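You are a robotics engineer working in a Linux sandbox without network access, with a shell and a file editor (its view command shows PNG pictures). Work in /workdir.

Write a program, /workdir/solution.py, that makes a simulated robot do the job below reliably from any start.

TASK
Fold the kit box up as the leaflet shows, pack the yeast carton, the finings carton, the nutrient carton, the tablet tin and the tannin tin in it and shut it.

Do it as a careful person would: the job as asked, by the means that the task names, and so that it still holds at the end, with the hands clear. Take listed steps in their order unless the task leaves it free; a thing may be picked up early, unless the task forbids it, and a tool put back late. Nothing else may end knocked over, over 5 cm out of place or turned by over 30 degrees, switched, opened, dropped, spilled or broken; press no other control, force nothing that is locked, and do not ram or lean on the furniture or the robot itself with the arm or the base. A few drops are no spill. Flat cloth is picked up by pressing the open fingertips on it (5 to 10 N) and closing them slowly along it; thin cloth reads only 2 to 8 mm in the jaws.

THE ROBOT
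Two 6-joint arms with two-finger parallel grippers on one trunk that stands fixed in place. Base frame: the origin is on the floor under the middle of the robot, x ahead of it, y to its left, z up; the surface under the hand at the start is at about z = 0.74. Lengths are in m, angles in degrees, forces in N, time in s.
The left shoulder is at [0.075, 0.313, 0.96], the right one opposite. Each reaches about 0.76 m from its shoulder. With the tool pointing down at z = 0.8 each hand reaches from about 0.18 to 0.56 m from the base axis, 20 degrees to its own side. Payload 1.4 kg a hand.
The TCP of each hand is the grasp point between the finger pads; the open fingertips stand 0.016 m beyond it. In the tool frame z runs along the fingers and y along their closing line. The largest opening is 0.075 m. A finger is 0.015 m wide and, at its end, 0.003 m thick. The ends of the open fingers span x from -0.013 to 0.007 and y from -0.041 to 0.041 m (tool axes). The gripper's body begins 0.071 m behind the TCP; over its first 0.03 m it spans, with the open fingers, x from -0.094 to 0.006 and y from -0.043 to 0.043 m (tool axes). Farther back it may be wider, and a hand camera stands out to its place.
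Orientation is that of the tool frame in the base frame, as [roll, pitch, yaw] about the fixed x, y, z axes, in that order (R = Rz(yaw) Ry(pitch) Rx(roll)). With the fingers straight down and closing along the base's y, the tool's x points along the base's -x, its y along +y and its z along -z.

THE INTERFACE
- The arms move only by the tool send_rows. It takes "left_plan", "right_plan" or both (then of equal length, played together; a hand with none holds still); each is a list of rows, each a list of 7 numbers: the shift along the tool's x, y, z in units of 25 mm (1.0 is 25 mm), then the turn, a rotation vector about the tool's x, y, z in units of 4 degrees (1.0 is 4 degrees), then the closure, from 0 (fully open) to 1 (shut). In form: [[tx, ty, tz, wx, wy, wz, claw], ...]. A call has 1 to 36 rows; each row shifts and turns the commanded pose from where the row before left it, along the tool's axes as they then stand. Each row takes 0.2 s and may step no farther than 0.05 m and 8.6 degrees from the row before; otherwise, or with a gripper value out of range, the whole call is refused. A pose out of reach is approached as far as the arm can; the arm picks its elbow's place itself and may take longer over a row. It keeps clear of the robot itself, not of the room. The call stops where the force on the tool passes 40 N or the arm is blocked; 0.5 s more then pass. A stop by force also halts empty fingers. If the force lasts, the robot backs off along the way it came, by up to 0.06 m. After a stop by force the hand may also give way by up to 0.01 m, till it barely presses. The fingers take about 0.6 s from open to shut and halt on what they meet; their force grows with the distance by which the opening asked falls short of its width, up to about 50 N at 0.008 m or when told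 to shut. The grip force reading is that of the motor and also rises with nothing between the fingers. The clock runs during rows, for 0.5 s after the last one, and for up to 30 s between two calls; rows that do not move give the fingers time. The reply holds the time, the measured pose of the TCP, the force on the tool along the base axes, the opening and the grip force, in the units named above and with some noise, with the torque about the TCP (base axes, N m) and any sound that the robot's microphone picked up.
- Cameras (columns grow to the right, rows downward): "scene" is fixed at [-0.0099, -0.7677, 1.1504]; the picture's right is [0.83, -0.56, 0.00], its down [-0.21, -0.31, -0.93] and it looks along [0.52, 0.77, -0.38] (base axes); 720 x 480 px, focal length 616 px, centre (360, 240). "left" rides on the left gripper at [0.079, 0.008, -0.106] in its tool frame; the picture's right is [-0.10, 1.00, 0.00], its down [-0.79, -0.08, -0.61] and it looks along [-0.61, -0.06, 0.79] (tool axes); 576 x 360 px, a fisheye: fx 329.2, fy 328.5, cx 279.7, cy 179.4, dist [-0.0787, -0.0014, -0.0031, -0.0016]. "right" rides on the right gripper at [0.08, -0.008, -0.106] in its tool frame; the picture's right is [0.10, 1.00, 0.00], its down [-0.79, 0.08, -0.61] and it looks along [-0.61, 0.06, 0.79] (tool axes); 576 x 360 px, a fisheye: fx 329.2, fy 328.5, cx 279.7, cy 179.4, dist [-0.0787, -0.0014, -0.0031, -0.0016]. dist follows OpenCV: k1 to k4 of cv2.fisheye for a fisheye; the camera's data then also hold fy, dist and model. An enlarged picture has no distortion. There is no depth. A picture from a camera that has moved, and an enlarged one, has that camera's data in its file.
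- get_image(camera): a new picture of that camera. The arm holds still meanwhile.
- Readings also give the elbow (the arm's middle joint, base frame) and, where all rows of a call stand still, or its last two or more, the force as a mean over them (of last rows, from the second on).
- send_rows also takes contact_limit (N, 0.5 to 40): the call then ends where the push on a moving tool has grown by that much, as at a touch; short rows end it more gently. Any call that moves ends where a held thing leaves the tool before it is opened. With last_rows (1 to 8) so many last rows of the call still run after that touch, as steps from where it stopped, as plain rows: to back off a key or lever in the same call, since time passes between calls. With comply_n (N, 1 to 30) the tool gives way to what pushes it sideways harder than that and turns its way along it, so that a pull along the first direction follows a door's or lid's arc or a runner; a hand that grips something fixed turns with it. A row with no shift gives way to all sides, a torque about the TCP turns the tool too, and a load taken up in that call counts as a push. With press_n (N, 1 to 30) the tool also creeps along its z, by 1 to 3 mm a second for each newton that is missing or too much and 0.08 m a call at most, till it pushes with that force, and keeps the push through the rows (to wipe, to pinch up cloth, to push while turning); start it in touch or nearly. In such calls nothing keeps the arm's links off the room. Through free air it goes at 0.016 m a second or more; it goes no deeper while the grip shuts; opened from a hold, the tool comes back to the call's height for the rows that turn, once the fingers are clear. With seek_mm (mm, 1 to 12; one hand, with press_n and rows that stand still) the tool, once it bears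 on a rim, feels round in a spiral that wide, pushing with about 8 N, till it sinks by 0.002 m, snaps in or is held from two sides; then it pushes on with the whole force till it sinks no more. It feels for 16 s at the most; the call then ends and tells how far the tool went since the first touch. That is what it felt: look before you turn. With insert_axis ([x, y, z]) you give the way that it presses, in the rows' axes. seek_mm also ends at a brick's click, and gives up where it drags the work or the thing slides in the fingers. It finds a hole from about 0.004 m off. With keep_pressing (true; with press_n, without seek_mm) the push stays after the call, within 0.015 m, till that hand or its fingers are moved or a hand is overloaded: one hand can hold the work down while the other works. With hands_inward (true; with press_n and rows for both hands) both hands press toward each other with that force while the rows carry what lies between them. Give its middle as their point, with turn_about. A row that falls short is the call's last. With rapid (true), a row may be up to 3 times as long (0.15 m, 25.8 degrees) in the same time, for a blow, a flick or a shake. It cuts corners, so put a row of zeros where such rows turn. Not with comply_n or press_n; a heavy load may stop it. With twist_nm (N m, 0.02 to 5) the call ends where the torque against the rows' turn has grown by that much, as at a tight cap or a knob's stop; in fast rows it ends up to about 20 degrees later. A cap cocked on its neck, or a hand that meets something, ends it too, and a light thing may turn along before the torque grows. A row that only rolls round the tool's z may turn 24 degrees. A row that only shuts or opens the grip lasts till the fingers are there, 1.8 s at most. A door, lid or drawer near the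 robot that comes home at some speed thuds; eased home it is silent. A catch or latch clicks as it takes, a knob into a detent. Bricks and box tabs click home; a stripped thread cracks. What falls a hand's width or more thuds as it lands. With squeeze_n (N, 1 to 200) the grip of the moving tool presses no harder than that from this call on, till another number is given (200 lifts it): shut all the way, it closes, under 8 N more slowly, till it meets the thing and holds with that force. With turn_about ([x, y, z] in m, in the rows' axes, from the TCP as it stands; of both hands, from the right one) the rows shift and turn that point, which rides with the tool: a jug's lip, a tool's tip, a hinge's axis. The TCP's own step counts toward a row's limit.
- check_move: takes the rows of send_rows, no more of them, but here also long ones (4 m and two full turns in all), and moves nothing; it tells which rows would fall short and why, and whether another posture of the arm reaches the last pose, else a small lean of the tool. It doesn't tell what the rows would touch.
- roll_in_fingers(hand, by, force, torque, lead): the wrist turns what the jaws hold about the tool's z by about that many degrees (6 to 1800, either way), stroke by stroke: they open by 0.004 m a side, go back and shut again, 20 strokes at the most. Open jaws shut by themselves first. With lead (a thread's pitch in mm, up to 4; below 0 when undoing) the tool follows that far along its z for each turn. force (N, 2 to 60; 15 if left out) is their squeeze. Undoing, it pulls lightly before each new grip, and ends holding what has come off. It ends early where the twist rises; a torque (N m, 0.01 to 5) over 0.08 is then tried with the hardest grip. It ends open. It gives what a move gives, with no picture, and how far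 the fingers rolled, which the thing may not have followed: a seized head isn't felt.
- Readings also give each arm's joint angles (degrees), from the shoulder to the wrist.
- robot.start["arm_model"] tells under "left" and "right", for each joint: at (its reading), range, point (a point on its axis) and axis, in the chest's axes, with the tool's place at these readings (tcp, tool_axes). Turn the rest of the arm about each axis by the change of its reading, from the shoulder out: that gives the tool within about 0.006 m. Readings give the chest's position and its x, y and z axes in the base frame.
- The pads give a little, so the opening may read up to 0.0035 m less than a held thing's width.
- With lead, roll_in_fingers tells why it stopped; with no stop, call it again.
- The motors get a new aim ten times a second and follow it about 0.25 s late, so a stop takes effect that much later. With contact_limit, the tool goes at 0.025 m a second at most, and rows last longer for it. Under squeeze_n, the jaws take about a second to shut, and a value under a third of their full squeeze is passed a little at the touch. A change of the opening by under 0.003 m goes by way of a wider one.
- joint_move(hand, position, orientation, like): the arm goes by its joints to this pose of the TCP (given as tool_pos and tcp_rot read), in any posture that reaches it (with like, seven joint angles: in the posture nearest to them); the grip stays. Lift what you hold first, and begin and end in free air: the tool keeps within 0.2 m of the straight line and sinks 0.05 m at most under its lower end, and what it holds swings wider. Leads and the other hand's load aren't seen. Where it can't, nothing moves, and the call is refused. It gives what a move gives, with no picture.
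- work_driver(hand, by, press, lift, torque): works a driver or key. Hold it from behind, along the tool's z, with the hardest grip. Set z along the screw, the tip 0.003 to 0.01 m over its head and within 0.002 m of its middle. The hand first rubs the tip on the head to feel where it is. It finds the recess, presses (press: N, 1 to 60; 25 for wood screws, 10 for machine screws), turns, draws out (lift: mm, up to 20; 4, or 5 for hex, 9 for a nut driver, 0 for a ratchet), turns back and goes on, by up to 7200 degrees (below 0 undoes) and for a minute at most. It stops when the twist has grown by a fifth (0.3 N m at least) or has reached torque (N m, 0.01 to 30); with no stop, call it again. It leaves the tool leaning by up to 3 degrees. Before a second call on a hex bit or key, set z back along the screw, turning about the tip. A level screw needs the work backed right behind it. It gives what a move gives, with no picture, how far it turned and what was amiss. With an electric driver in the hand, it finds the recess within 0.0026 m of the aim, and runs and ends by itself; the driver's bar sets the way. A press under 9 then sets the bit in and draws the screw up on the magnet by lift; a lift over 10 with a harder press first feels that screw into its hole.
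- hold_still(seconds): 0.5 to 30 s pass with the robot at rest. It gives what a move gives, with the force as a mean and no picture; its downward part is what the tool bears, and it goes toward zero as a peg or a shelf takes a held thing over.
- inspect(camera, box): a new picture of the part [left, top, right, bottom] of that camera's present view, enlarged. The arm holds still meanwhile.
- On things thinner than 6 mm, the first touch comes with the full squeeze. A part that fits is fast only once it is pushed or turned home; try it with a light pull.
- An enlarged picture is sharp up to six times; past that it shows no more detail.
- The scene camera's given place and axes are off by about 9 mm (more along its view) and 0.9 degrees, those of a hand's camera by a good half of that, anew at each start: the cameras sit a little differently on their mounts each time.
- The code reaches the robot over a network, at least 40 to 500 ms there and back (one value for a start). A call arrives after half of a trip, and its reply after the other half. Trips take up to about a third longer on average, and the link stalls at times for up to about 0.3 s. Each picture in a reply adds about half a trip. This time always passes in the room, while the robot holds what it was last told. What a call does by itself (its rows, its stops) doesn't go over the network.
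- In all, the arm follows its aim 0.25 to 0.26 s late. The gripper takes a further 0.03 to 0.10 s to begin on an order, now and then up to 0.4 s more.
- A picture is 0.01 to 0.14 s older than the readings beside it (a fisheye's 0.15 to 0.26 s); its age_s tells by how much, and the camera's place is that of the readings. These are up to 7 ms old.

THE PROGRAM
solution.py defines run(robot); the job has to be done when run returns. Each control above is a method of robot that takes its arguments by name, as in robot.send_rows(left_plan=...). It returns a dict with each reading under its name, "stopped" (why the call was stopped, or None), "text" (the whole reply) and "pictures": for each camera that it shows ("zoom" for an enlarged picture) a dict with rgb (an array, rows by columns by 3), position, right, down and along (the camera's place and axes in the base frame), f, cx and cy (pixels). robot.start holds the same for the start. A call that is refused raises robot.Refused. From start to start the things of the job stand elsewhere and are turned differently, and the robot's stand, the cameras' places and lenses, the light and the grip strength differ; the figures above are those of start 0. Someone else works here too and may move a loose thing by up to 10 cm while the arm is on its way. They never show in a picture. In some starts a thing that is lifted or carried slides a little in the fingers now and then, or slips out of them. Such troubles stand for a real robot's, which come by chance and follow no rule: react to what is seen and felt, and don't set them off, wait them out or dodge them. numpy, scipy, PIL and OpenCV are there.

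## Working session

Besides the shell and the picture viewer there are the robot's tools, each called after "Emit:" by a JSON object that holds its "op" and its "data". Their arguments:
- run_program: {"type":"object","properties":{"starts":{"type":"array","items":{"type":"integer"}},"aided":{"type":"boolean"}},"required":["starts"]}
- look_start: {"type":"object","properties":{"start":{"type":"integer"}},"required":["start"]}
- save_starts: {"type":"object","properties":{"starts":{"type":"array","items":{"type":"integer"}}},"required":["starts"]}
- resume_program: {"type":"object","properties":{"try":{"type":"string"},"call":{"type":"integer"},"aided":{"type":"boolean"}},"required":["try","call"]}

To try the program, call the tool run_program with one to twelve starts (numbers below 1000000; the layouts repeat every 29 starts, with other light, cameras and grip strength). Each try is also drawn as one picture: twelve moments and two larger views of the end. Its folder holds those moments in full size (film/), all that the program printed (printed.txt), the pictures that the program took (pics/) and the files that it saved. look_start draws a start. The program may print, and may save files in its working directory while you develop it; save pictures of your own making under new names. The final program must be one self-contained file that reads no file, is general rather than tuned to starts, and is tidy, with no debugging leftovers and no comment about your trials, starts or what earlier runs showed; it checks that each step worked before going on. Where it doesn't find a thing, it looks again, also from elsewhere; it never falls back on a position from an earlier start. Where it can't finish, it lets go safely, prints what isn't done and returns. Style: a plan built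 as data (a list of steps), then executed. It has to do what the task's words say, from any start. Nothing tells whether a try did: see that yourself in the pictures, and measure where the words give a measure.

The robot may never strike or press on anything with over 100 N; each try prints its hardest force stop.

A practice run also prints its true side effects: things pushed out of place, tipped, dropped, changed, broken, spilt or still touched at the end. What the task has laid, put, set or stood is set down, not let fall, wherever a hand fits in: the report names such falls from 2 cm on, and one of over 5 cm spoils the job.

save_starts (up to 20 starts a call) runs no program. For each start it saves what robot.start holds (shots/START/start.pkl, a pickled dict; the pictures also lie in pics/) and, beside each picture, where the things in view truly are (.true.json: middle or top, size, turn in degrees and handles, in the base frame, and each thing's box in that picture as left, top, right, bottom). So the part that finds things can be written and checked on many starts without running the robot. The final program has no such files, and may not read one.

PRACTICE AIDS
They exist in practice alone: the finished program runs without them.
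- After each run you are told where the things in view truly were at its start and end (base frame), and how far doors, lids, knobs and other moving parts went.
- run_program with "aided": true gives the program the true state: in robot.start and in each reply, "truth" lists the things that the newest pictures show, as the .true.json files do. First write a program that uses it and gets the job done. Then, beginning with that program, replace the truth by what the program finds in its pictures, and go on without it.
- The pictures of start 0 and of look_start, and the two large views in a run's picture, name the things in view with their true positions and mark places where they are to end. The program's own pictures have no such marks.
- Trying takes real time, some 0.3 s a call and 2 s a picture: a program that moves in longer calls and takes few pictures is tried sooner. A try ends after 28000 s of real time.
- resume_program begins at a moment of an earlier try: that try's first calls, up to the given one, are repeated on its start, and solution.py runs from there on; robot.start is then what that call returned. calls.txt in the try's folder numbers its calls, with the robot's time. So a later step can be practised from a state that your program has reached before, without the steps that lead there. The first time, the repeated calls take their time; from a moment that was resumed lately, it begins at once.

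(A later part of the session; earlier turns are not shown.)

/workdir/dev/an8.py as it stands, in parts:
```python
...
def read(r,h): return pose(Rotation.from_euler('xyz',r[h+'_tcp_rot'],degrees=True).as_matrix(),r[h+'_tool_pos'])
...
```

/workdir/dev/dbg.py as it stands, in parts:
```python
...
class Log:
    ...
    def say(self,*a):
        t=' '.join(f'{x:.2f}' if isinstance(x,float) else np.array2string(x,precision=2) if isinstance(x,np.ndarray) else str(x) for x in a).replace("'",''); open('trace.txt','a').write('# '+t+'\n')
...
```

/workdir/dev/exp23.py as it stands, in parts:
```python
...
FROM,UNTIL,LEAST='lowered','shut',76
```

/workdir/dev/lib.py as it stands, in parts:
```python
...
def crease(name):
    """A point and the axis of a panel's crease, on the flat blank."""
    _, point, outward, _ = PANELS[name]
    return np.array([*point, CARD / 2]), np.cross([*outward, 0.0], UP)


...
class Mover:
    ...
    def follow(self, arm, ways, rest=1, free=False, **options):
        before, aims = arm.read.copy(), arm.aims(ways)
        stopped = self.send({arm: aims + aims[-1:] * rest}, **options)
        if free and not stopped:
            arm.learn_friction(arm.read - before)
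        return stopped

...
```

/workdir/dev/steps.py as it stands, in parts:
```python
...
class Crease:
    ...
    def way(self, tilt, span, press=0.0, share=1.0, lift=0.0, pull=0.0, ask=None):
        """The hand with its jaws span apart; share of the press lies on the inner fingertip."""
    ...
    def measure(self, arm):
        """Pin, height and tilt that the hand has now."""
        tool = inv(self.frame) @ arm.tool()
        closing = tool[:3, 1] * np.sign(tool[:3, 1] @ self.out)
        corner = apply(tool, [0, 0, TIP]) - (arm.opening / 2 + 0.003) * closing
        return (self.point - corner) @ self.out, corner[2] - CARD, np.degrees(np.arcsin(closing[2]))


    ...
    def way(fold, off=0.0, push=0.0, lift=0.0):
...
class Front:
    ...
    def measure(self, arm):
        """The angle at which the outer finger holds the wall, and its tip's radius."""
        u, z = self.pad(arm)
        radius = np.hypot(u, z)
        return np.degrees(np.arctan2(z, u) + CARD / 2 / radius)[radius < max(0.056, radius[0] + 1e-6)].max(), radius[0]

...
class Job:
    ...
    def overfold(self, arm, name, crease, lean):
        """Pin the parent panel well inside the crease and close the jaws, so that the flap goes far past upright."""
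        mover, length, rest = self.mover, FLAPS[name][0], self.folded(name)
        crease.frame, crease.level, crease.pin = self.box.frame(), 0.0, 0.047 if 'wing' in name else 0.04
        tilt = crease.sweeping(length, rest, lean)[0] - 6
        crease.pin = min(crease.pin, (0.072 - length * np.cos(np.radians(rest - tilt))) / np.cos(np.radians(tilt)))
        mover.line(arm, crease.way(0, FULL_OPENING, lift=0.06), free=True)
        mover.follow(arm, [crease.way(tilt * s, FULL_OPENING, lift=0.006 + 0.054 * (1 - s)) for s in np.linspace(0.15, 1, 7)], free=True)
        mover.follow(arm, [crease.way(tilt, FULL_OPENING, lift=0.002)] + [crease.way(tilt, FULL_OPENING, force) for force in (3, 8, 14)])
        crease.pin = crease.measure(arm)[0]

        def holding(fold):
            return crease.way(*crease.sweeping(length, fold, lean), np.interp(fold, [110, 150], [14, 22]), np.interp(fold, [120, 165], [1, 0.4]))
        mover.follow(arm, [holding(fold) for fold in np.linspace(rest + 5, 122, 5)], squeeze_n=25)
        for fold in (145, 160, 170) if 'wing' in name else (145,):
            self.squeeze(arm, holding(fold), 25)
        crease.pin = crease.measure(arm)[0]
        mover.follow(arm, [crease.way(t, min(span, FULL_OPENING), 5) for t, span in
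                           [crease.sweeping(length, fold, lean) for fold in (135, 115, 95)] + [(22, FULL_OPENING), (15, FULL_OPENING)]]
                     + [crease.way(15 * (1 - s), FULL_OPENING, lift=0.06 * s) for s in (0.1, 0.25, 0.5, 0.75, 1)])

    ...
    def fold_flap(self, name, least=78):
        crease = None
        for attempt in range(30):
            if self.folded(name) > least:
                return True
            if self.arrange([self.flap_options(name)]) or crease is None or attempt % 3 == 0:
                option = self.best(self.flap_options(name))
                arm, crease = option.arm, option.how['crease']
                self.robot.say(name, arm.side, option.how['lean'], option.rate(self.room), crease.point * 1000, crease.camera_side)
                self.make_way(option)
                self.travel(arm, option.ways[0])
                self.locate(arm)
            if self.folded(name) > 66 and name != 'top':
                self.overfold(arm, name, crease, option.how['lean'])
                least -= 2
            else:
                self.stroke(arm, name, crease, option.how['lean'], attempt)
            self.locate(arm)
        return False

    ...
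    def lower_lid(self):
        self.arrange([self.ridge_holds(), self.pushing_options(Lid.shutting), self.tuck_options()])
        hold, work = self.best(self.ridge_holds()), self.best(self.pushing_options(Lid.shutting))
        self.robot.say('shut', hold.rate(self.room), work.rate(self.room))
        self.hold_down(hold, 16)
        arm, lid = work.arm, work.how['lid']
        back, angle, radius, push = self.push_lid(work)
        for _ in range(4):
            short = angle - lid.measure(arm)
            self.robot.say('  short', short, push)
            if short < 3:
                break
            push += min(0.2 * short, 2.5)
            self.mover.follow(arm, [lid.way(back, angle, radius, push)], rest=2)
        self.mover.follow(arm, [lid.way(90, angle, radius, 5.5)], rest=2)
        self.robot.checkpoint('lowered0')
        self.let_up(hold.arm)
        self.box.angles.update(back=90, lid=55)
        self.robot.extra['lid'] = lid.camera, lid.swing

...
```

```bash
cd /workdir/dev; cat arms.py room.py
```

```text
# ---------------------------------------------------------------- arms
TIP = 0.016            # the fingertips' ends lie this far beyond the TCP
FULL_OPENING = 0.075
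MOST_LEAD = 0.115      # an aim farther than this from the hand counts as a blocked arm
FLEX = np.radians([0.02, 0.055, 0.03, 0.25, 0.2, 0.0])      # what the joints give, unseen by the motors, for each N m
LINK_MASS = (0.0, 1.2, 0.9, 0.45, 0.4, 0.8)


def read_pose(reply, side):
    rotation = Rotation.from_euler('xyz', reply[side + '_tcp_rot'], degrees=True).as_matrix()
    return pose(rotation, reply[side + '_tool_pos'])


def read_camera(picture):
    axes = np.array([picture['right'], picture['down'], picture['along']], float).T
    return pose(Rotation.from_matrix(axes).as_matrix(), picture['position'])


def hand(tip, along, camera_side):
    """Tool pose with the fingertips' middle at tip, fingers pointing along, camera toward camera_side."""
    z = unit(along)
    x = unit(np.asarray(camera_side, float) - z * np.dot(camera_side, z))
    return pose(np.array([x, np.cross(z, x), z]).T, np.asarray(tip, float) - TIP * z)


class Way:
    """One row's goal: true tool pose, opening, and the force (base axes) to bear with at a point of the tool."""

    def __init__(self, tool, opening, force=(0, 0, 0), at=(0, 0, TIP)):
        self.tool, self.opening, self.force, self.at = tool, opening, np.array(force, float), np.array(at, float)


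class Arm:
    """One arm with its errors: motor readings, joint friction and the camera's seat."""

    def __init__(self, side, start):
        self.side = side
        self.chain = Chain(start['arm_model'][side], pose(np.array(start['chest axes']).T, start['chest position']))
        self.read = self.chain.zero.copy()
        self.aim = self.read.copy()
        self.lean = np.zeros(6)          # the way each joint last moved
        self.friction = np.radians([[0.4, 1.25, 0.75, 1.1, 1.0, 0.75], [0.45, 1.3, 1.4, 1.0, 0.85, 0.85]])
        self.softness = 1 / np.array([80.0, 80.0, 80.0, 10.0, 10.0, 10.0])
        self.bearing = np.zeros(6)       # how far the aim lies beyond the goal, to bear on something
        self.errors = np.zeros(24)       # joint offsets, sag, play, camera shift, camera turn
        self.seat = inv(read_pose(start, side)) @ read_camera(start['pictures'][side])
        self.mask = None
        self.take(start)
        self.goal = self.read.copy()
        self.asked = self.opening

    def take(self, reply):
        if self.side + '_tool_pos' not in reply:
            return
        seed = np.radians(reply[self.side + '_joint angles'])[self.chain.used]
        self.read = self.chain.solve(read_pose(reply, self.side), seed, -0.1)[0]
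        self.opening, self.grip = reply[self.side + '_opening'], reply[self.side + '_finger_force']
        self.force = np.array(reply.get(self.side + '_mean force', reply[self.side + '_ft_force']))

    def gravity(self, q):
        tool, points, axes = self.chain.frames(q)
        centres = [points[1], (points[1] + points[2]) / 2, (points[2] + points[3]) / 2, points[4], points[5],
                   apply(tool, [-0.04, 0, -0.09])]
        levers = np.array(centres)[None] - points[:, None]
        moments = np.cross(levers, [0, 0, -9.81]) * (np.triu(np.ones((6, 6))) * LINK_MASS)[..., None]
        return np.einsum('jk,jk->j', axes, moments.sum(1))

    def state(self):
        return self.read.copy(), self.gravity(self.read) - (0, 6.5, 4.8, 0, 0, 0), self.lean.copy()

    @staticmethod
    def correction(state, errors):
        _, load, lean = state
        return errors[:6] + errors[6:12] * load + errors[12:18] * lean

    def mount(self, errors=None):
        errors = self.errors if errors is None else errors
        return pose(self.seat[:3, :3] @ rot(errors[21:24]), self.seat[:3, 3] + errors[18:21])

    def joints(self, state=None, errors=None):
        if state is None:
            return self.joints(self.state()) - self.flex()
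        return state[0] + self.correction(state, self.errors if errors is None else errors)

    def flex(self):
        return FLEX * (self.aim - self.read - self.drag()) / self.softness

    def tool(self, state=None, errors=None):
        return self.chain.forward(self.joints(state, errors))

    def camera(self, state=None, errors=None):
        return self.tool(state, errors) @ self.mount(errors)

    def goal_joints(self):
        return self.joints((self.goal, *self.state()[1:]))

    def solve(self, tool, seed=None, margin=0.03):
        """True joint angles for a true tool pose, and how far they miss it."""
        offset = self.errors[:6]
        chain = self.chain
        low, high = chain.low, chain.high
        chain.low, chain.high = low + offset, high + offset
        out = chain.solve(tool, self.joints() if seed is None else seed, margin)
        chain.low, chain.high = low, high
        return out

    def drag(self):
        return np.where(self.lean > 0, self.friction[0], self.friction[1]) * self.lean

    def aims(self, ways):
        """Motor aims that take the true tool along the ways, friction and contact force allowed for."""
        q, out = self.goal_joints(), []
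        for way in ways:
            q, _ = self.solve(way.tool, q)
            load = self.gravity(q) - (0, 6.5, 4.8, 0, 0, 0)
            step = q - self.correction((q, load, self.lean), self.errors) - self.goal
            self.lean = np.clip(self.lean + step / np.radians(0.12), -1, 1)
            self.goal = q - self.correction((q, load, self.lean), self.errors)
            tool, jac = self.chain.jacobian(q)
            torque = jac.T @ np.r_[way.force, np.cross(tool[:3, :3] @ way.at, way.force)]
            self.bearing = (self.softness + FLEX) * torque
            self.bearing *= min(1.0, MOST_LEAD / (np.linalg.norm(jac[:3] @ (self.bearing + self.drag())) + 1e-9))
            out.append((self.goal + self.drag() + self.bearing, way.opening))
        return out

    def rebase(self, way):
        """Take this way as the present goal; the joints rest, so their friction is as it was."""
        lean = self.lean
        self.aims([way])
        self.lean = lean

    def row(self, aim, opening):
        step = inv(self.chain.forward(self.aim)) @ self.chain.forward(aim)
        self.aim, self.asked = aim, opening
        closure = float(np.clip(1 - opening / FULL_OPENING, 0, 1))
        return [*map(float, step[:3, 3] / 0.025), *map(float, np.degrees(rotvec(step[:3, :3])) / 4), closure]

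    def learn_friction(self, moved):
        """After a move in free air: how far each joint that moved stayed behind its aim."""
        for j in np.flatnonzero((np.abs(moved) > np.radians(0.3)) & (moved * self.lean > 0) & (np.abs(self.lean) > 0.99)):
            lag = np.clip((self.aim[j] - self.read[j]) * self.lean[j], 0, np.radians(2.6))
            self.friction[int(self.lean[j] < 0), j] += 0.7 * (lag - self.friction[int(self.lean[j] < 0), j])


def between(a, b, step=0.02, angle=5.0):
    """Ways from a (left out) to b."""
    distance, turned = gap(a.tool, b.tool)
    count = max(1, int(np.ceil(max(distance / step, turned / angle, abs(a.opening - b.opening) / 0.02))))
    shift = pose(position=(0, 0, TIP))
    return [Way(blend(a.tool @ shift, b.tool @ shift, s) @ inv(shift), a.opening + (b.opening - a.opening) * s,
                a.force + (b.force - a.force) * s, a.at + (b.at - a.at) * s)
            for s in np.arange(1, count + 1) / count]


class Mover:
    """Sends rows to the robot and keeps the arms' state."""

    def __init__(self, robot):
        self.robot = robot
        self.arms = {side: Arm(side, robot.start) for side in ('left', 'right')}
        self.clicks = 0

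    @staticmethod
    def short_steps(steps):
        """Split steps, each {arm: (motor aim, opening)}, so that no row is too long."""
        out, last, waiting = [], {arm: arm.aim for arm in steps[0]}, steps[::-1]
        while waiting:
            step = waiting.pop()
            gaps = [gap(arm.chain.forward(last[arm]), arm.chain.forward(aim)) for arm, (aim, _) in step.items()]
            parts = int(np.ceil(np.max(np.array(gaps) / (0.044, 7.8))))
            if parts > 1:
                waiting += [{arm: (last[arm] + (aim - last[arm]) * share, opening) for arm, (aim, opening) in step.items()}
                            for share in np.arange(parts, 0, -1) / parts]
            else:
                out.append(step)
                last = {arm: aim for arm, (aim, _) in step.items()}
        return out

    def send(self, aims, carrying=False, **options):
        """aims: {arm: [(motor aim, opening)]}.  Returns why the robot stopped, or None.

        Card that yields to the jaws is reported as a lost hold; unless something is carried, the rows then go on.
        """
        count = max(len(v) for v in aims.values())
        steps = self.short_steps([{arm: v[min(k, len(v) - 1)] for arm, v in aims.items()} for k in range(count)])
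        idle = {arm: (arm.aim, arm.asked) for arm in self.arms.values() if arm not in aims}
        lapses = 0
        while steps:
            reply = self.robot.send_rows(**{arm.side + '_plan': [arm.row(*step[arm]) for step in steps[:36]] for arm in steps[0]}, **options)
            self.clicks += sum(line.count('click') for line in reply['text'].split('\n') if line.startswith('heard'))
            for arm in self.arms.values():
                arm.take(reply)
            trouble = reply['stopped'] or ('out of reach' if 'out of reach' in reply['text'] else None)
            if not trouble:
                steps = steps[36:]
            elif 'left the tool' in trouble and not carrying and lapses < 4:
                row, lapses = int(re.search(r'row (\d+)', trouble + ' row 1').group(1)), lapses + 1
                for arm in self.arms.values():
                    arm.aim = arm.read.copy()
                steps = self.short_steps([{**idle, **step} for step in steps[row - 1:] + steps[-1:]])
            else:
                for arm in self.arms.values() if 'now the measured one' in trouble else aims:
                    self.reseat(arm, reply)
                return trouble
        return None

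    def reseat(self, arm, reply):
        """After a move was cut short, make the arm's present pose its aim again."""
        side = arm.side
        arm.aim, arm.goal = arm.read.copy(), arm.read.copy()
        arm.lean, arm.bearing = np.zeros((2, 6))
        if 'commanded pose is now the measured one' in (reply['stopped'] or ''):
            return
        try:
            arm.take(self.robot.joint_move(hand=side, position=reply[side + '_tool_pos'],
                                           orientation=reply[side + '_tcp_rot'], like=reply[side + '_joint angles']))
        except self.robot.Refused as refusal:
            print('refused', refusal)

    def follow(self, arm, ways, rest=1, free=False, **options):
        before, aims = arm.read.copy(), arm.aims(ways)
        stopped = self.send({arm: aims + aims[-1:] * rest}, **options)
        if free and not stopped:
            arm.learn_friction(arm.read - before)
        return stopped

    def here(self, arm):
        return Way(arm.chain.forward(arm.goal_joints()), arm.asked)

    def line(self, arm, way, step=0.02, angle=5.0, **options):
        return self.follow(arm, between(self.here(arm), way, step, angle), **options)

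    def swing(self, arm, q, opening):
        """Free move by the joints to true joint angles q."""
        start = arm.goal_joints()
        distance, turned = gap(arm.chain.forward(start), arm.chain.forward(q))
        count = int(max(np.abs(q - start).max() / np.radians(6), distance / 0.03, turned / 7)) + 1
        shares = np.r_[np.arange(1, count) / count, 1 - 0.35 / count, 1.0]
        return self.follow(arm, [Way(arm.chain.forward(start + (q - start) * s), opening) for s in shares], free=True)

    def trim(self, arm, within=0.001, rounds=2):
        """Nudge the joints that rest off their goal, till the fingertips are where they were sent."""
        for _ in range(rounds):
            miss, before = arm.goal - arm.read, arm.read.copy()
            _, jac = arm.chain.jacobian(arm.read)
            if np.linalg.norm(jac[:3] @ miss) < within and np.abs(miss).max() < np.radians(0.7):
                return
            off = np.abs(miss) * np.maximum(np.linalg.norm(jac[:3], axis=0), 0.08) > within / 2
            onward = off & (miss * arm.lean > 0) & (np.abs(arm.lean) > 0.99)
            arm.lean = np.where(off, np.sign(miss), arm.lean)
            aim = np.where(onward, arm.aim + miss, np.where(off, arm.goal + 0.9 * arm.drag(), arm.aim))
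            self.send({arm: [(aim, arm.asked)] * 2})
            arm.learn_friction((arm.read - before) * off * 3)


# ---------------------------------------------------------------- room to move
# A finger from its end on: place along the tool's z, its back along x, its thickness
FINGER = np.array([(0.016, -0.007, 0.003), (0.0, -0.018, 0.008), (-0.015, -0.028, 0.012), (-0.03, -0.04, 0.016),
                   (-0.045, -0.06, 0.02), (-0.052, -0.094, 0.02), (-0.065, -0.094, 0.023)])


def make_hand():
    """Points on the hand (tool frame), and the way each goes as the jaws open."""
    finger = []
    for z, back, thick in FINGER:
        finger += [(x, y, z) for x in np.linspace(back, 0.007, 2 + int(-back / 0.03)) for y in (0.0, thick)]
    finger = np.array(finger)
    body = list(itertools.product(np.linspace(-0.094, 0.006, 5), (-0.043, 0, 0.043), (-0.071, -0.101)))
    body += itertools.product((0.025, 0.05, 0.075, 0.098), (-0.02, 0.02), (-0.09, -0.125))
    body += [(-0.044 + 0.034 * np.cos(a), 0.034 * np.sin(a), z) for a in np.arange(6) * np.pi / 3 for z in (-0.13, -0.165)]
    return (np.vstack([finger, finger * [1, -1, 1], body]),
            np.outer([0.5] * len(finger) + [-0.5] * len(finger) + [0.0] * len(body), [0, 1, 0]))


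HAND, HAND_OPENS = make_hand()
LINKS = np.array([[1 - s, s, 0, 0] for s in (0.5, 0.75)] + [[0, 1 - s, s, 0] for s in np.linspace(0, 1, 6)]
                 + [[0, 0, 0.5, 0.5], [0, 0, 0, 1]])
CELL = 0.005
GRID = np.stack(np.meshgrid(np.arange(0.0, 0.9, CELL), np.arange(-0.8, 0.7, CELL), indexing='ij'), -1)
GIRTH = np.r_[np.zeros(len(HAND)), np.full(len(LINKS), 0.038)]


def hand_points(tool, opening):
    return apply(tool, HAND + HAND_OPENS * opening)


def finger_edges(tool, opening):
    """Points close together along the fingers' outer edges."""
    rows = np.vstack([np.linspace(a, b, 8, endpoint=False) for a, b in zip(FINGER[:4], FINGER[1:])])
    return apply(tool, [(x, side * (opening / 2 + thick), z) for z, back, thick in rows for x in (back, 0.007) for side in (1, -1)])


def footprint(box):
    """Points round the parts of the box that lie low, in the base frame."""
    points = []
    for name, frame in panel_frames(box.angles).items():
        outline = np.c_[PANELS[name][3], np.zeros(len(PANELS[name][3]))]
        for a, b in zip(outline, np.roll(outline, 1, 0)):
            points += list(apply(frame, np.linspace(a, b, 1 + int(np.linalg.norm(b - a) / 0.03), endpoint=False)))
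    return apply(box.frame(), [point for point in points if point[2] < 0.06])


class Slab:
    """A block that the arms keep clear of."""

    def __init__(self, frame, low, high):
        self.frame, self.low, self.high = frame, np.array(low, float), np.array(high, float)

    def distance(self, points):
        local = apply(inv(self.frame), points)
        outside = np.maximum(self.low - local, local - self.high)
        return np.linalg.norm(np.maximum(outside, 0), axis=-1) + np.minimum(outside.max(-1), 0)


def panel_slabs(box, skip=(), low=False):
    """The panels that stand up from the table; with low, the flat ones too."""
    slabs = []
    for name, frame in panel_frames(box.angles).items():
        outline = np.array(PANELS[name][3])
        if name not in skip and (low or apply(frame, np.c_[outline, np.zeros(len(outline))])[:, 2].max() > 0.008):
            slabs.append(Slab(box.frame() @ frame, [*outline.min(0), -0.002], [*outline.max(0), CARD + 0.002]))
    return slabs


class Room:
    """What is in the arms' way."""

    def __init__(self):
        self.board = Slab(np.eye(4), [-0.3, -0.455, 0.825], [0.155, 0.455, 0.882])      # the robot's shoulder board
        self.things = {}
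        self.free = np.zeros(GRID.shape[:2])      # distance from each point of the table to the nearest thing or edge

    def margin(self, points):
        cells = np.round((points[..., :2] - GRID[0, 0]) / CELL).astype(int)
        return self.free[np.clip(cells[..., 0], 0, len(GRID) - 1), np.clip(cells[..., 1], 0, GRID.shape[1] - 1)]

    @staticmethod
    def postures(arm, ways, motions=np.eye(4)[None]):
        """For each motion of each way: how far the joints keep from their ends (radians), and points on the arm."""
        tools = (motions[:, None] @ np.array([way.tool for way in ways])).reshape(-1, 4, 4)
        q, spare, joints = arm.chain.inverse(tools)
        q = q - arm.errors[:6]
        free = np.minimum(np.minimum(q - arm.chain.low, arm.chain.high - q).min(1) - 0.03, 8 * (spare - 0.008))
        local = np.tile(HAND + HAND_OPENS * np.array([way.opening for way in ways])[:, None, None], (len(motions), 1, 1))
        return free, np.concatenate([local @ tools[:, :3, :3].transpose(0, 2, 1) + tools[:, None, :3, 3], LINKS @ joints], 1)

    @staticmethod
    def apart(points, others):
        """Ease of two arms beside each other."""
        tree = [cKDTree(others[:, part].reshape(-1, 3)) for part in (GIRTH == 0, GIRTH > 0)]
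        least = min((tree[0].query(points)[0] - GIRTH).min(), (tree[1].query(points)[0] - GIRTH - GIRTH.max()).min())
        return 10 * (least - 0.025)

    def ease(self, arm, ways, motions=np.eye(4)[None]):
        """Above 0 where the arm can follow the ways, so moved, with room to spare; 0.1 is about 6 degrees or 1 cm."""
        free, points = self.postures(arm, ways, motions)
        points = points[free > -0.3]
        hands = points[:, GIRTH == 0]
        foot = np.linalg.norm(hands[..., :2] - arm.chain.points[0, :2], axis=-1) - 0.075
        rooms = [np.where(hands[..., 2] > self.board.high[2], foot, 1.0), self.board.distance(hands) - 0.012]
        rooms += [slab.distance(points) - GIRTH - 0.012 for slab in self.things.values()]
        free[free > -0.3] = np.minimum(free[free > -0.3], 10 * np.hstack(rooms).min(1))
        return free.reshape(len(motions), -1).min(1)
```

```bash
cd /workdir/dev; cat model.py dbg.py exp23.py build.sh ck.sh tr.sh mkck.py
```

```text
# ---------------------------------------------------------------- the box blank
# Box frame: origin under the middle of the floor panel, x across to a side wall,
# y from the front wall to the lid, z up.  Lengths in m, fold angles in degrees.
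CARD = 0.003
SIDE_X, END_Y, EAR_Y, WALL = 0.1015, 0.0815, 0.0785, 0.049
TOP_Y, INNER_Y, INNER_END = -0.1305, -0.137, -0.1848
LID_Y, FLAP_Y, FLAP_END, WING_X = 0.1305, 0.2835, 0.3235, 0.097
SIDE_END, WING_END = 0.150, 0.137


def mirrored(half):
    return half + [(-x, y) for x, y in half[::-1]]


def make_panels():
    """name: (parent, a point of the crease, direction away from the crease, outline)."""
    panels = {
        'floor': (None, None, None, mirrored([(SIDE_X, END_Y), (SIDE_X, -END_Y)])),
        'front': ('floor', (0, -END_Y), (0, -1), mirrored([(0.103, -END_Y), (0.103, TOP_Y)])),
        'top': ('front', (0, TOP_Y), (0, -1), mirrored([(0.099, TOP_Y), (0.099, INNER_Y)])),
        'inner': ('top', (0, INNER_Y), (0, -1), mirrored([
            (0.099, INNER_Y), (0.096, INNER_END), (0.073, INNER_END), (0.071, -0.1875),
            (0.040, -0.1875), (0.038, INNER_END)])),
        'back': ('floor', (0, END_Y), (0, 1), mirrored([(SIDE_X, LID_Y), (SIDE_X, END_Y)])),
        'lid': ('back', (0, LID_Y), (0, 1), mirrored([(WING_X, FLAP_Y), (WING_X, LID_Y)])),
        'flap': ('lid', (0, FLAP_Y), (0, 1), mirrored([(0.0795, FLAP_END), (0.0905, FLAP_Y)])),
    }
    for s, tag in ((1, '+'), (-1, '-')):
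        def own(points):
            return [(s * x, y) for x, y in points][::s]
        panels['side' + tag] = ('floor', (s * SIDE_X, 0), (s, 0), own([
            (SIDE_X, EAR_Y), (SIDE_END, EAR_Y), (SIDE_END, -EAR_Y), (SIDE_X, -EAR_Y)]))
        panels['front ear' + tag] = ('side' + tag, (s * 0.126, -EAR_Y), (0, -1), own([
            (0.1045, -EAR_Y), (0.148, -EAR_Y), (0.148, -0.119), (0.138, -0.1385), (0.1045, -0.1385)]))
        panels['back ear' + tag] = ('side' + tag, (s * 0.126, EAR_Y), (0, 1), own([
            (0.1045, 0.134), (0.138, 0.134), (0.148, 0.115), (0.148, EAR_Y), (0.1045, EAR_Y)]))
        panels['wing' + tag] = ('lid', (s * WING_X, 0.2), (s, 0), own([
            (WING_X, 0.2765), (WING_END, 0.2612), (WING_END, 0.183), (0.1275, 0.165),
            (0.1165, 0.1485), (0.104, 0.1375), (WING_X, 0.1365)]))
    return panels


PANELS = make_panels()
HINGES = [name for name in PANELS if name != 'floor']


def crease(name):
    """A point and the axis of a panel's crease, on the flat blank."""
    _, point, outward, _ = PANELS[name]
    return np.array([*point, CARD / 2]), np.cross([*outward, 0.0], UP)


def panel_frames(angles):
    """Where each panel of the flat blank has gone, in the box frame."""
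    frames = {'floor': np.eye(4)}
    for name in HINGES:
        frames[name] = frames[PANELS[name][0]] @ about(*crease(name), angles[name])
    return frames


class Box:
    """What is known of the box: its place on the table and its fold angles."""

    def __init__(self, x, y, yaw, table):
        self.place = np.array([x, y, yaw], float)
        self.table = table
        self.angles = dict.fromkeys(HINGES, 0.0)

    def frame(self, place=None):
        x, y, yaw = self.place if place is None else place
        return pose(rot([0, 0, yaw]), [x, y, self.table])

    def set_frame(self, frame):
        self.place = np.array([frame[0, 3], frame[1, 3], np.arctan2(frame[1, 0], frame[0, 0])])

    def panel(self, name, **angles):
        return self.frame() @ panel_frames({**self.angles, **angles})[name]


import numpy as np, pickle, time, base64, zlib, sys
np.set_printoptions(precision=1,suppress=True,linewidth=200)
SHORT={'left side':'side-','right side':'side+','left front ear':'front ear-','right front ear':'front ear+','left back ear':'back ear-','right back ear':'back ear+','front wall':'front','wall top':'top','inner wall':'inner','back wall':'back','lid':'lid','lid flap':'flap','left lid wing':'wing-','right lid wing':'wing+'}
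class Log:
    def __init__(self, robot):
        self.r=robot; self.start=robot.start; self.Refused=robot.Refused; self.items=[]; self.note={}; self.extra={}; self.mover=None; self.box=None; self.shown={}
        self.items.append(('start',{},self.strip(robot.start),{})); self.truth=robot.start.get('truth',[]); self.n=0; self.last=robot.start
    def strip(self,r):
        o={k:v for k,v in r.items() if k!='pictures'}
        o['pictures']={c:{k:v for k,v in p.items() if k!='rgb'} for c,p in r.get('pictures',{}).items()}
        return o
    def __getattr__(self,n):
        f=getattr(self.r,n)
        def g(**kw):
            r=f(**kw); self.n+=1
            note=dict(self.note)
            if self.mover: note['arms']={s:dict(aim=a.aim.copy(),goal=a.goal.copy(),lean=a.lean.copy(),errors=a.errors.copy(),state=a.state(),camera=a.camera(),tool=a.tool(),opening=a.opening) for s,a in self.mover.arms.items()}
            if self.box: note['box']=(self.box.place.copy(),self.box.table,dict(self.box.angles))
            self.items.append((n,kw,self.strip(r),note))
            if 'truth' in r: self.truth=list({t['name']:t for t in self.truth+r['truth']}.values())
            if n=='send_rows': self.last=r
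            self.trace(n,kw,r)
            if r.get('stopped') and 'left the tool' not in r['stopped']: print('  STOP',self.n,r['stopped'].split(';')[0].replace('(the readings are from after the stop)','').replace('stopped in ',''))
            return r
        return g
    def trace(self,n,kw,r):
        f=sys._getframe(2); names=[]
        while f and len(names)<2:
            if f.f_code.co_name not in ('send','follow','line','g','<lambda>','<listcomp>','swing'): names.append(f.f_code.co_name)
            f=f.f_back
        t=f"{self.n} {names[0][:9]}"
        if n not in ('send_rows',): t+=' '+n
        if self.mover and self.box and self.truth and 'gauge' in self.extra:
            b=self.truebox(); T=self.extra['gauge']@pose(rot([0,0,b[2]]),[b[0],b[1],self.box.table])
            for s,a in self.mover.arms.items():
                if s+'_plan' in kw:
                    a.take(r); tl=inv(T)@a.tool(); p=apply(tl,[0,0,TIP])*1000; g=apply(inv(T)@self.mover.here(a).tool,[0,0,TIP])*1000; F=a.force@T[:3,:3]
                    t+=f" {s[0].upper()}({p[0]:.0f},{p[1]:.0f},{p[2]:.0f}) m({p[0]-g[0]:.0f},{p[1]-g[1]:.0f},{p[2]-g[2]:.0f}) z({np.degrees(np.arcsin(tl[0,2])):.0f},{np.degrees(np.arcsin(tl[1,2])):.0f}) F({F[0]:.0f},{F[1]:.0f},{F[2]:.0f}) o{a.opening*1000:.1f} g{r[s+'_finger_force']:.0f}"
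        if self.truth:
            now=self.true(); old=self.shown
            for k in list(now)+[k for k in old if k not in now]:
                v=now.get(k,0); o=old.get(k,0)
                if (k=='box' and (o==0 or np.abs(np.array(v)-o).max()>1.1)) or (k!='box' and abs(v-o)>1.4):
                    t+=' '+k.replace('front ear','fe').replace('back ear','be')+'='+(f'{v:.0f}' if k!='box' else ','.join(f'{c:.0f}' for c in v)); old[k]=v
            self.shown=old
        for l in r.get('text','').split('\n'):
            if any(w in l for w in ('sound','hear','click','thud')): t+=' ['+l[:60]+']'
        if r.get('stopped'): t+=' STOP '+r['stopped'][11:50]
        open('trace.txt','a').write(t+'\n')
    def say(self,*a):
        t=' '.join(f'{x:.2f}' if isinstance(x,float) else np.array2string(x,precision=2) if isinstance(x,np.ndarray) else str(x) for x in a).replace("'",''); open('trace.txt','a').write('# '+t+'\n')
    def true(self):
        o={}
        for t in self.truth:
            if t['name']=='kit box': o['box']=(*[round(c*1000) for c in t['centre']],t['yaw'],t['tilt'])
            elif t['name'][8:] in SHORT and abs(t['now'])>0.25: o[SHORT[t['name'][8:]]]=round(t['now'],1)
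        return o
    def save(self):
        pickle.dump(self.items,open('log.pkl','wb'))
    def checkpoint(self,name,quiet=False,**extra):
        self.extra.update(extra)
        d=dict(arms={s:{k:v for k,v in a.__dict__.items() if k!='chain'} for s,a in self.mover.arms.items()},box=dict(self.box.__dict__),n=self.n,truth=self.truth,extra={**getattr(self,'extra',{}),**extra},start={k:v for k,v in self.items[0][2].items()})
        pickle.dump(d,open(f'ck_{name}.pkl','wb'))
        if not quiet: print('CHECKPOINT',name,'call',self.n)
    def restore(self):
        d=pickle.loads(zlib.decompress(base64.b64decode(STATE))); self.items[0]=('start',{},d['start'],{})
        self.start=d['start']; mv=Mover(self); self.mover=mv; self.n=d['n']
        for s,a in mv.arms.items(): a.__dict__.update(d['arms'][s])
        self.box=Box(0,0,0,0); self.box.__dict__.update(d['box']); self.extra=d['extra']; box=self.box
        self.truth=list({t['name']:t for t in d['start'].get('truth',[])+d.get('truth',[])+self.truth}.values())
        return mv,self.box
    def zoom(self,centre,half=0.09):
        p=self.items[0][2]['pictures']['scene']; c=apply(inv(read_camera(p)),centre); u,v=project(p,c); h=p['f']*half/c[2]
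        return self.inspect(camera='scene',box=[int(max(0,u-1.5*h)),int(max(0,v-h)),int(min(720,u+1.5*h)),int(min(480,v+h))])
    def usetruth(self):
        for t in self.truth:
            if t['name'][8:] in SHORT: self.box.angles[SHORT[t['name'][8:]]]=t['now']
    def rep(self,tag,side='right'):
        a=self.mover.arms[side]; t=apply(inv(self.box.frame())@a.tool(),[0,0,TIP]); g=apply(inv(self.box.frame())@self.mover.here(a).tool,[0,0,TIP])
        print(self.n,tag,'tip',t*1000,'miss',(t-g)*1000,'F',a.force@self.box.frame()[:3,:3],'o',round(a.opening*1000,1),self.last.get(side+'_finger_force'),str(self.true()).replace("'",''),[l for l in self.last.get('text','').split('\n') if 'sound' in l or 'hear' in l or 'click' in l] or '')
    def ang(self,name):
        return [t['now'] for t in self.truth if SHORT.get(t['name'][8:])==name][0] if any(SHORT.get(t['name'][8:])==name for t in self.truth) else 0.0
    def truebox(self):
        t=[t for t in self.truth if t['name']=='kit box'][0]; return np.array([*t['centre'][:2],np.radians(t['yaw'])])
    def sync(self):
        """box pose and angles from the truth, in the calibrated frame"""
        t=self.truebox(); T=pose(rot([0,0,t[2]]),[t[0],t[1],self.box.table])
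        if 'gauge' not in self.extra: self.extra['gauge']=self.box.frame()@inv(T)
        T=self.extra['gauge']@T; self.box.place=np.array([T[0,3],T[1,3],np.arctan2(T[1,0],T[0,0])]); self.usetruth()
        return self.box.frame()

class Aided(Job):
    def locate(self, arm=None):
        if arm is not None: self.robot.get_image(camera=arm.side)
        self.robot.sync()
        if arm is not None: self.robot.checkpoint(str(self.robot.n),quiet=True)
    def true_room(self, edge=None):
        from scipy.ndimage import distance_transform_edt
        T={t['name']:t for t in self.robot.truth}; G=self.robot.extra['gauge']; P=np.dstack([GRID,np.full(GRID.shape[:2],.74)])
        free=GRID[...,0]>edge
        goods=[t for n,t in T.items() if 'carton' in n or ' tin' in n]; yaw=np.radians(goods[0]['yaw']); R=rot([0,0,yaw]); C=np.array([t['centre'] for t in goods])@R; c=(C.min(0)+C.max(0))/2@R.T
        self.room.things['tray']=Slab(G@pose(R,[c[0],c[1],.74]),[-.1,-.115,0],[.1,.115,.028])
        if 'kit box leaflet' in T:
            l=T['kit box leaflet']; F=G@pose(rot([0,0,np.radians(l['yaw']+90)]),[*l['centre'][:2],.74])
            self.room.things['foot']=Slab(F,[-.1,-.23,0],[.1,.23,.01]); self.room.things['leaflet']=Slab(F@pose(turn([0,1,0],35),[-.095,0,0]),[0,-.23,0],[.01,.23,.32])
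        for s in self.room.things.values(): free&=s.distance(P)>0.001
        self.room.free=distance_transform_edt(free)*CELL
def run(robot):
    robot=Log(robot); mv,box=robot.restore(); job=Aided(robot,mv,box); job.true_room(.19); robot.sync(); mock=robot.r.__class__.__name__=='Mock'
    def do(f,*a,fake=None):
        if mock and f.__name__=='fold_flap': box.angles[a[0]]=fake or 80; [t.update(now=fake or 80) for t in robot.truth if SHORT.get(t['name'][8:])==a[0]]
        ok=f(*a); print(f.__name__,a,ok,robot.n); robot.say(robot.true())
        if mock and a: 
            for t in robot.truth:
                if SHORT.get(t['name'][8:])==a[0]: t['now']=fake or 80; box.angles[a[0]]=t['now']
        for fn,ang in (('roll_front',{'front':90,'top':85,'inner':95,'side+':89,'side-':89,'front ear+':90,'front ear-':90}),('lift_lid',{'lid':12,'back':16}),('raise_back',{'lid':8,'back':48})):
            if mock and f.__name__==fn:
                box.angles.update(ang); [t.update(now=ang[SHORT[t['name'][8:]]]) for t in robot.truth if SHORT.get(t['name'][8:]) in ang]
        return ok is not False or mock
    stages=[('tipped',[(job.fold_flap,('side+',60),60),(job.tip_blank,('side-',),14)]),
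            ('sides',[(job.fold_flap,('side-',LEAST),None),(job.fold_flap,('side+',LEAST),None)]),
            ('ears',[(job.turn_ear,(n,),None) for n in ('front ear+','front ear-','back ear-','back ear+')]),
            ('top',[(job.fold_flap,('top',66),80),(job.fold_flap,('front',15),22)]),('front',[(job.roll_front,(),None)]),
            ('pressed',[(job.turn_ear,(n,82),88) for n in ('back ear-','back ear+')]),
            ('flaps',[(job.fold_flap,(n,v),k) for n,v,k in (('wing+',84,86),('wing-',84,86),('flap',50,60))]),('raised',[(job.raise_back,(),None)]),('lowered',[(job.lower_lid,(),None)]),('shut',[(job.shut_lid,(),None)])]
    names=[s[0] for s in stages]; done=robot.extra.get('stage')
    for name,steps in stages[names.index(FROM):names.index(UNTIL)+1]:
        if not all(do(f,*a,fake=k) for f,a,k in steps): break
        robot.checkpoint(name,stage=name)
    robot.save()
FROM,UNTIL,LEAST='lowered','shut',76
#!/bin/bash
# usage: build.sh [extra files]  -> ../solution.py and lib.py
cd /workdir/dev
cat kin.py model.py vision.py arms.py room.py $(ls track.py goods.py survey.py steps.py 2>/dev/null) > lib.py
[ $# -gt 0 ] && cat lib.py "$@" > ../solution.py && python3 -m py_compile ../solution.py
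exit 0
#!/bin/bash
# ck.sh runs/xxx name : embed that checkpoint as state.py
python3 -c "
import zlib,base64,pickle
b=open('/workdir/$1/ck_$2.pkl','rb').read(); print('resume at call',pickle.loads(b)['n'])
open('/workdir/dev/state.py','w').write('STATE=%r\n'%base64.b64encode(zlib.compress(b)))"
#!/bin/bash
# tr.sh run from to : compact trace
d=$(ls -d /workdir/runs/$1* | head -1)
awk -v a=${2:-0} -v b=${3:-99999} '{ if ($1!="#") n=$1+0; if (n>=a && n<=b && ($0 ~ /STOP|=|\[/ || ($2!="travel" && $2!="trim" && $2!="locate"))) print }' $d/trace.txt | sed 's/ stroke//; s/-0\([,)]\)/0\1/g; s/,74[0-9],/,/' | cut -c1-${4:-150}
# mkck.py 045 396 : state.py for any (unstopped) call of a run
import sys,glob,pickle,zlib,base64,re,numpy as np
from lib import *
d=glob.glob('/workdir/runs/%s*'%sys.argv[1])[0]; n=int(sys.argv[2])
cks=[pickle.load(open(f,'rb')) for f in glob.glob(d+'/ck_*.pkl')]
L=pickle.load(open(d+'/log.pkl','rb')); last=max(c['n'] for c in cks); first=int(open(d+'/trace.txt').read().split('\n')[[not l.startswith('#') for l in open(d+'/trace.txt').read().split('\n')].index(True)].split()[0])
ck=max([c for c in cks if c['n']<=n] or cks[:1],key=lambda c:c['n']); name,kw,r,note=L[n-first+1]
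start=ck['start']
for s,a in ck['arms'].items():
    arm=Arm(s,start); arm.__dict__.update(a)
    for _,kw2,r2,_ in L[:n-first+2]:
        arm.take(r2)
        if s+'_plan' in kw2: arm.asked=(1-kw2[s+'_plan'][-1][6])*FULL_OPENING
    for k in ('aim','goal','lean','errors'): setattr(arm,k,note['arms'][s][k])
    ck['arms'][s]={k:v for k,v in arm.__dict__.items() if k!='chain'}
for _,_,r2,_ in L[:n-first+2]: ck['truth']=list({t['name']:t for t in ck['truth']+r2.get('truth',[])}.values())
ck['n']=n; print(name,n,{s:round(a['opening'],4) for s,a in ck['arms'].items()})
open('state.py','w').write('STATE=%r\n'%base64.b64encode(zlib.compress(pickle.dumps(ck))))
```

```bash
cd /workdir/dev; ./tr.sh 066 520 600 170 | tail -62
```

```text
520 squeeze R(116,223,4) m(3,2,0) z(-2,0) F(3,0,10) o35.7 g16
521 R(110,222,18) m(-1,1,-1) z(41,0) F(3,0,11) o32.3 g12 wing+=69
522 squeeze R(105,224,24) m(0,1,9) z(44,0) F(1,0,14) o21.4 g10 wing+=83
523 squeeze R(94,224,27) m(-7,2,16) z(43,0) F(-2,1,17) o10.9 g14 wing+=104
524 squeeze R(79,223,21) m(-5,0,13) z(42,0) F(-1,2,15) o2.5 g28 box=358,-158,-171,0 wing+=133
525 R(94,222,28) m(21,-5,23) z(-1,-1) F(6,1,29) o2.7 g27 box=351,-156,-171,0 wing+=90
526 R(101,225,54) m(-3,1,1) z(-1,0) F(0,1,-1) o26.6 g0 box=353,-156,-170,0 wing+=72
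# wing+ right 42 [0.1] [ 97. 222.   0.] [-0. -1. -0.]
531 overfold R(86,222,63) m(-5,0,0) z(0,0) F(1,0,0) o75.3 g0
532 overfold R(89,221,20) m(1,-1,-2) z(18,0) F(2,0,0) o75.3 g0
533 overfold R(88,224,16) m(-1,2,0) z(18,0) F(1,0,17) o74.4 g0
534 overfold R(72,223,17) m(5,2,1) z(36,0) F(3,0,14) o39.2 g0 wing+=115
535 squeeze R(68,223,12) m(6,2,0) z(34,0) F(0,1,20) o27.0 g0 wing+=135
536 squeeze R(68,222,9) m(7,1,0) z(25,0) F(0,1,21) o21.9 g0 wing+=150
537 squeeze R(68,222,6) m(7,1,1) z(15,0) F(-1,2,21) o20.0 g0 wing+=162
538 overfold R(95,219,63) m(-1,-2,0) z(0,0) F(-2,1,0) o74.5 g0 wing+=91
# {box: (352, -157, 742, -170.0, 0), side+: 88.7, front ear+: 89.6, back ear+: 95.4, front: 89.5, top: 80.6, inner: 98.4, wing+: 91.0, side-: 90.3, flap: 0.5, wing-: 1.3,
# wing- right 49 [0.15] [-97. 222.   0.] [0. 1. 0.]
542 R(-121,221,9) m(-2,-1,1) z(3,0) F(1,0,1) o56.9 g0
545 R(-119,221,0) m(1,-1,-1) z(3,0) F(0,-1,14) o56.8 g0
546 R(-117,221,-1) m(1,-1,-1) z(3,0) F(0,-1,23) o56.8 g0
547 squeeze R(-112,221,-1) m(3,-1,-2) z(4,0) F(-5,0,18) o48.8 g17
548 R(-115,221,0) m(0,-1,-1) z(3,0) F(-3,0,17) o48.8 g16
549 R(-114,221,-1) m(1,0,-2) z(3,0) F(-4,0,17) o48.7 g16
550 R(-106,220,16) m(4,-3,-6) z(-48,0) F(1,-1,12) o32.0 g0 box=347,-157,-170,0 wing-=7
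551 R(-113,222,12) m(-4,-1,1) z(-28,0) F(1,0,7) o32.6 g0
552 R(-120,222,50) m(1,-1,0) z(0,0) F(4,-2,-1) o55.5 g0
554 R(-118,224,9) m(2,2,0) z(3,0) F(2,0,0) o56.7 g0
557 R(-119,219,0) m(1,-3,-1) z(3,0) F(0,-1,14) o56.7 g0
558 R(-119,219,0) m(-1,-3,0) z(3,0) F(2,-2,25) o56.7 g0
559 squeeze R(-118,219,0) m(-3,-3,0) z(3,0) F(-4,-1,15) o40.6 g10 wing-=9
560 R(-112,219,19) m(3,-3,-1) z(-49,-1) F(5,-3,20) o36.8 g16 box=343,-158,-170,0 wing-=60
561 R(-118,219,13) m(-9,1,3) z(-26,0) F(2,0,8) o34.1 g6 box=351,-160,-170,0 wing-=38
562 R(-128,220,48) m(-2,1,-2) z(-1,0) F(3,0,0) o61.0 g0 wing-=30
564 R(-118,220,5) m(1,-2,-3) z(3,0) F(1,0,1) o56.8 g0
567 R(-116,224,0) m(2,2,-1) z(3,0) F(1,0,14) o54.0 g0
568 R(-117,223,0) m(0,2,0) z(3,0) F(1,-1,19) o53.9 g0
569 squeeze R(-115,222,2) m(-2,0,1) z(2,0) F(-2,0,9) o32.3 g13 wing-=33
570 R(-107,222,18) m(0,2,2) z(-49,0) F(4,-2,17) o26.4 g11 wing-=90
571 squeeze R(-93,221,10) m(-1,1,-1) z(-50,2) F(0,0,11) o14.9 g0 box=355,-164,-168,0 wing-=126
572 squeeze R(-95,221,12) m(-8,2,6) z(-51,2) F(-1,0,10) o3.4 g2 wing-=138 STOP row 4 (right hand): the held thing left
573 squeeze L(-14,-3,70) m(0,0,0) z(2,30) F(0,1,0) o0.0 g41 R(-88,220,5) m(-1,0,-1) z(-50,1) F(-3,1,8) o3.4 g3 wing-=141
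574 R(-98,221,2) m(-10,2,0) z(4,-1) F(1,0,6) o3.4 g4 box=361,-162,-169,0 wing-=87
575 R(-105,216,44) m(3,-2,-6) z(2,-1) F(-3,0,0) o27.5 g0 box=359,-161,-170,0 wing-=80
# wing- right 42 [0.1] [-97. 222.   0.] [0. 1. 0.]
581 overfold R(-93,220,64) m(-3,-2,1) z(0,-1) F(-2,0,0) o74.9 g0
582 overfold R(-83,217,20) m(5,-5,-4) z(-21,-1) F(-3,1,-1) o74.9 g0
583 overfold R(-83,219,17) m(5,-3,-1) z(-21,-1) F(1,-1,20) o74.7 g0
584 overfold R(-73,219,21) m(-4,-5,5) z(-34,-1) F(3,0,5) o46.4 g1 box=355,-160,-170,0 wing-=115 STOP row 6 (right hand): the arm was blocked
585 squeeze R(-79,218,11) m(2,-6,-1) z(-29,-3) F(2,-2,21) o30.5 g0 box=351,-157,-173,0 wing-=116
586 squeeze R(-78,217,6) m(2,-6,-3) z(-20,-3) F(2,-2,22) o25.8 g1 wing-=127
587 squeeze R(-77,217,2) m(2,-7,-3) z(-11,-3) F(2,-1,24) o23.6 g2 wing-=145
588 overfold R(-99,223,59) m(4,1,-4) z(0,-1) F(3,0,1) o74.9 g0 wing-=84
# {box: (351, -158, 742, -173.0, 0), side+: 88.7, front ear+: 89.6, back ear+: 95.4, front: 89.5, top: 80.7, inner: 98.4, wing+: 91.0, side-: 90.2, flap: 0.5, wing-: 83.6
# flap right 49 [0.14] [ 30.  283.5   0. ] [1. 0. 0.]
592 R(37,304,4) m(7,-2,-4) z(1,-3) F(0,-2,2) o56.9 g0
595 R(29,309,2) m(-2,4,1) z(-1,-2) F(-1,1,18) o56.9 g1
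596 R(30,311,2) m(0,1,0) z(-1,-2) F(1,1,25) o56.9 g0
597 squeeze R(29,302,2) m(-1,2,-1) z(-1,-3) F(-1,4,17) o44.2 g16 box=351,-160,-173,0
598 R(29,303,2) m(-1,2,0) z(-2,-3) F(-1,4,17) o44.0 g17
599 R(29,302,2) m(-1,2,0) z(-2,-3) F(-1,4,17) o44.0 g17
600 R(28,294,17) m(-1,-1,-5) z(-1,49) F(-3,3,10) o33.0 g0 box=350,-158,-173,0 flap=3
```

```bash
cd /workdir/dev; python3 - <<'E'
s=open('steps.py').read()
s=s.replace("""        mover.follow(arm, [holding(fold) for fold in np.linspace(rest + 5, 122, 5)], squeeze_n=25)
""","""        if mover.follow(arm, [holding(fold) for fold in np.linspace(rest + 5, 122, 5)], squeeze_n=25):
            mover.follow(arm, [holding(122)] * 2)
        crease.pin = crease.measure(arm)[0]
""")
s=s.replace("                least -= 2\n","                least -= 0.5 if 'wing' in name else 2\n")
s=s.replace("""        for _ in range(4):
            short = angle - lid.measure(arm)
            self.robot.say('  short', short, push)
            if short < 3:
                break
            push += min(0.2 * short, 2.5)
            self.mover.follow(arm, [lid.way(back, angle, radius, push)], rest=2)
""","""        for _ in range(4):
            short = angle - lid.measure(arm)
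            self.robot.say('  short', short, push)
            if short < 3:
                break
            push += min(0.2 * short, 2.0)
            self.mover.follow(arm, [lid.way(back, angle, radius, push)], rest=2)
        if short > 5:
            return False
""")
open('steps.py','w').write(s)
s=open('exp23.py').read()
s=s.replace("(('wing+',84,86),('wing-',84,86),('flap',50,60))","(('wing+',88,90),('wing-',88,90),('flap',50,60))").replace("FROM,UNTIL,LEAST='lowered','shut',76","FROM,UNTIL,LEAST='flaps','shut',76")
open('exp23.py','w').write(s)
E
./ck.sh runs/066_start12 flaps; ./build.sh dbg.py state.py exp23.py; timeout 500 python3 mock.py runs/066_start12 631 | tail -8
```

```text
resume at call 631
CHECKPOINT raised call 710
CHECKPOINT lowered0 call 741
lower_lid () None 742
CHECKPOINT lowered call 742
CHECKPOINT pushed call 750
shut_lid () None 761
CHECKPOINT shut call 761
mock calls 113
```

Emit:
{"op": "resume_program", "data": {"try": "066_start12", "call": 631, "aided": true}}

```text
start 12: the program ran to its end; ended at 1658 s after 111 calls; force stops 0; side effects: kit box lid is still touched; picture: runs/069_start12/film.png
truly, at the start (base frame, m): kit box middle [0.392, -0.08, 0.741], turned 173.0 degrees; yeast carton middle [0.502, 0.306, 0.754], turned -12.0 degrees; kit box inside top [0.392, -0.082, 0.743], turned 173.0 degrees; finings carton middle [0.528, 0.227, 0.755], turned -12.0 degrees; nutrient carton middle [0.472, 0.165, 0.755], turned -12.0 degrees; tablet tin middle [0.594, 0.287, 0.755], turned -12.0 degrees; tannin tin middle [0.564, 0.146, 0.755], turned -12.0 degrees; kit box right side middle [0.267, -0.064, 0.741], turned to 0.0 degrees (shut 90.0, open 0.0); kit box right front ear middle [0.281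, 0.042, 0.741], turned to -0.0 degrees (shut 90.0, open 0.0); kit box right back ear middle [0.254, -0.169, 0.741], turned to 0.0 degrees (shut 90.0, open 0.0); kit box front wall middle [0.406, 0.025, 0.741], turned to -0.0 degrees (shut 90.0, open 0.0); kit box wall top middle [0.409, 0.053, 0.741], turned to -0.0 degrees (shut 90.0, open 0.0); kit box inner wall middle [0.413, 0.08, 0.741], turned to -0.0 degrees (shut 90.0, open 0.0); kit box back wall middle [0.379, -0.186, 0.741], turned to -0.0 degrees (shut 90.0, open 0.0); kit box right lid wing middle [0.251, -0.274, 0.741], turned to 0.0 degrees (shut 90.0, open 0.0); kit box left side middle [0.518, -0.096, 0.741], turned to 0.0 degrees (shut 90.0, open 0.0)
truly, at the end (base frame, m): kit box middle [0.36, -0.001, 0.741], turned 176.0 degrees; yeast carton middle [0.502, 0.306, 0.754], turned -12.0 degrees; finings carton middle [0.528, 0.227, 0.755], turned -12.0 degrees; nutrient carton middle [0.472, 0.165, 0.755], turned -12.0 degrees; tablet tin middle [0.594, 0.287, 0.755], turned -12.0 degrees; tannin tin middle [0.564, 0.146, 0.755], turned -12.0 degrees; kit box lid flap middle [0.363, 0.046, 0.883], turned to 52.8 degrees (shut 90.0, open 0.0); kit box lid middle [0.358, -0.032, 0.839], turned to 60.0 degrees (shut 90.0, open 0.0); kit box wall top middle [0.366, 0.077, 0.79], turned to 91.4 degrees (shut 90.0, open 0.0); kit box back wall middle [0.354, -0.087, 0.766], turned to 80.3 degrees (shut 90.0, open 0.0); kit box left lid wing middle [0.456, -0.024, 0.826], turned to 90.0 degrees (shut 90.0, open 0.0); kit box inner wall middle [0.365, 0.073, 0.766], turned to 87.7 degrees (shut 90.0, open 0.0); kit box front wall middle [0.366, 0.08, 0.766], turned to 89.4 degrees (shut 90.0, open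 0.0); kit box right lid wing middle [0.262, -0.011, 0.826], turned to 90.4 degrees (shut 90.0, open 0.0); kit box right back ear middle [0.28, -0.074, 0.766], turned to 88.9 degrees (shut 90.0, open 0.0); kit box right front ear middle [0.293, 0.082, 0.766], turned to 89.6 degrees (shut 90.0, open 0.0)
truly, parts that move: kit box right side turns from 90 (shut) to 0 (open) degrees: 0 at the start, 0 to 89.5 on the way, 89.4 at the end; kit box right front ear turns from 90 (shut) to 0 (open) degrees: -0 at the start, -0 to 90.3 on the way, 89.6 at the end; kit box right back ear turns from 90 (shut) to 0 (open) degrees: 0 at the start, 0 to 95 on the way, 88.9 at the end; kit box front wall turns from 90 (shut) to 0 (open) degrees: -0 at the start, -0 to 90.5 on the way, 89.4 at the end; kit box wall top turns from 90 (shut) to 0 (open) degrees: -0 at the start, -0 to 91.8 on the way, 91.4 at the end; kit box inner wall turns from 90 (shut) to 0 (open) degrees: -0 at the start, -0 to 98.3 on the way, 87.7 at the end; kit box back wall turns from 90 (shut) to 0 (open) degrees: -0 at the start, -0.8 to 90.7 on the way, 80.3 at the end; kit box right lid wing turns from 90 (shut) to 0 (open) degrees: 0 at the start, 0 to 90.6 on the way, 90.4 at the end
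fold_flap ('wing+', 88) True 631
  STOP 641 row 8 (right hand): the arm was blocked (hand on something outside)
  STOP 649 row 8 (right hand): the arm was blocked (hand on something outside)
fold_flap ('wing-', 88) True 653
fold_flap ('flap', 50) True 653
CHECKPOINT flaps call 653
raise_back () True 691
CHECKPOINT raised call 691
CHECKPOINT lowered0 call 719
lower_lid () None 720
CHECKPOINT lowered call 720
CHECKPOINT pushed call 731
shut_lid () None 742
CHECKPOINT shut call 742
```

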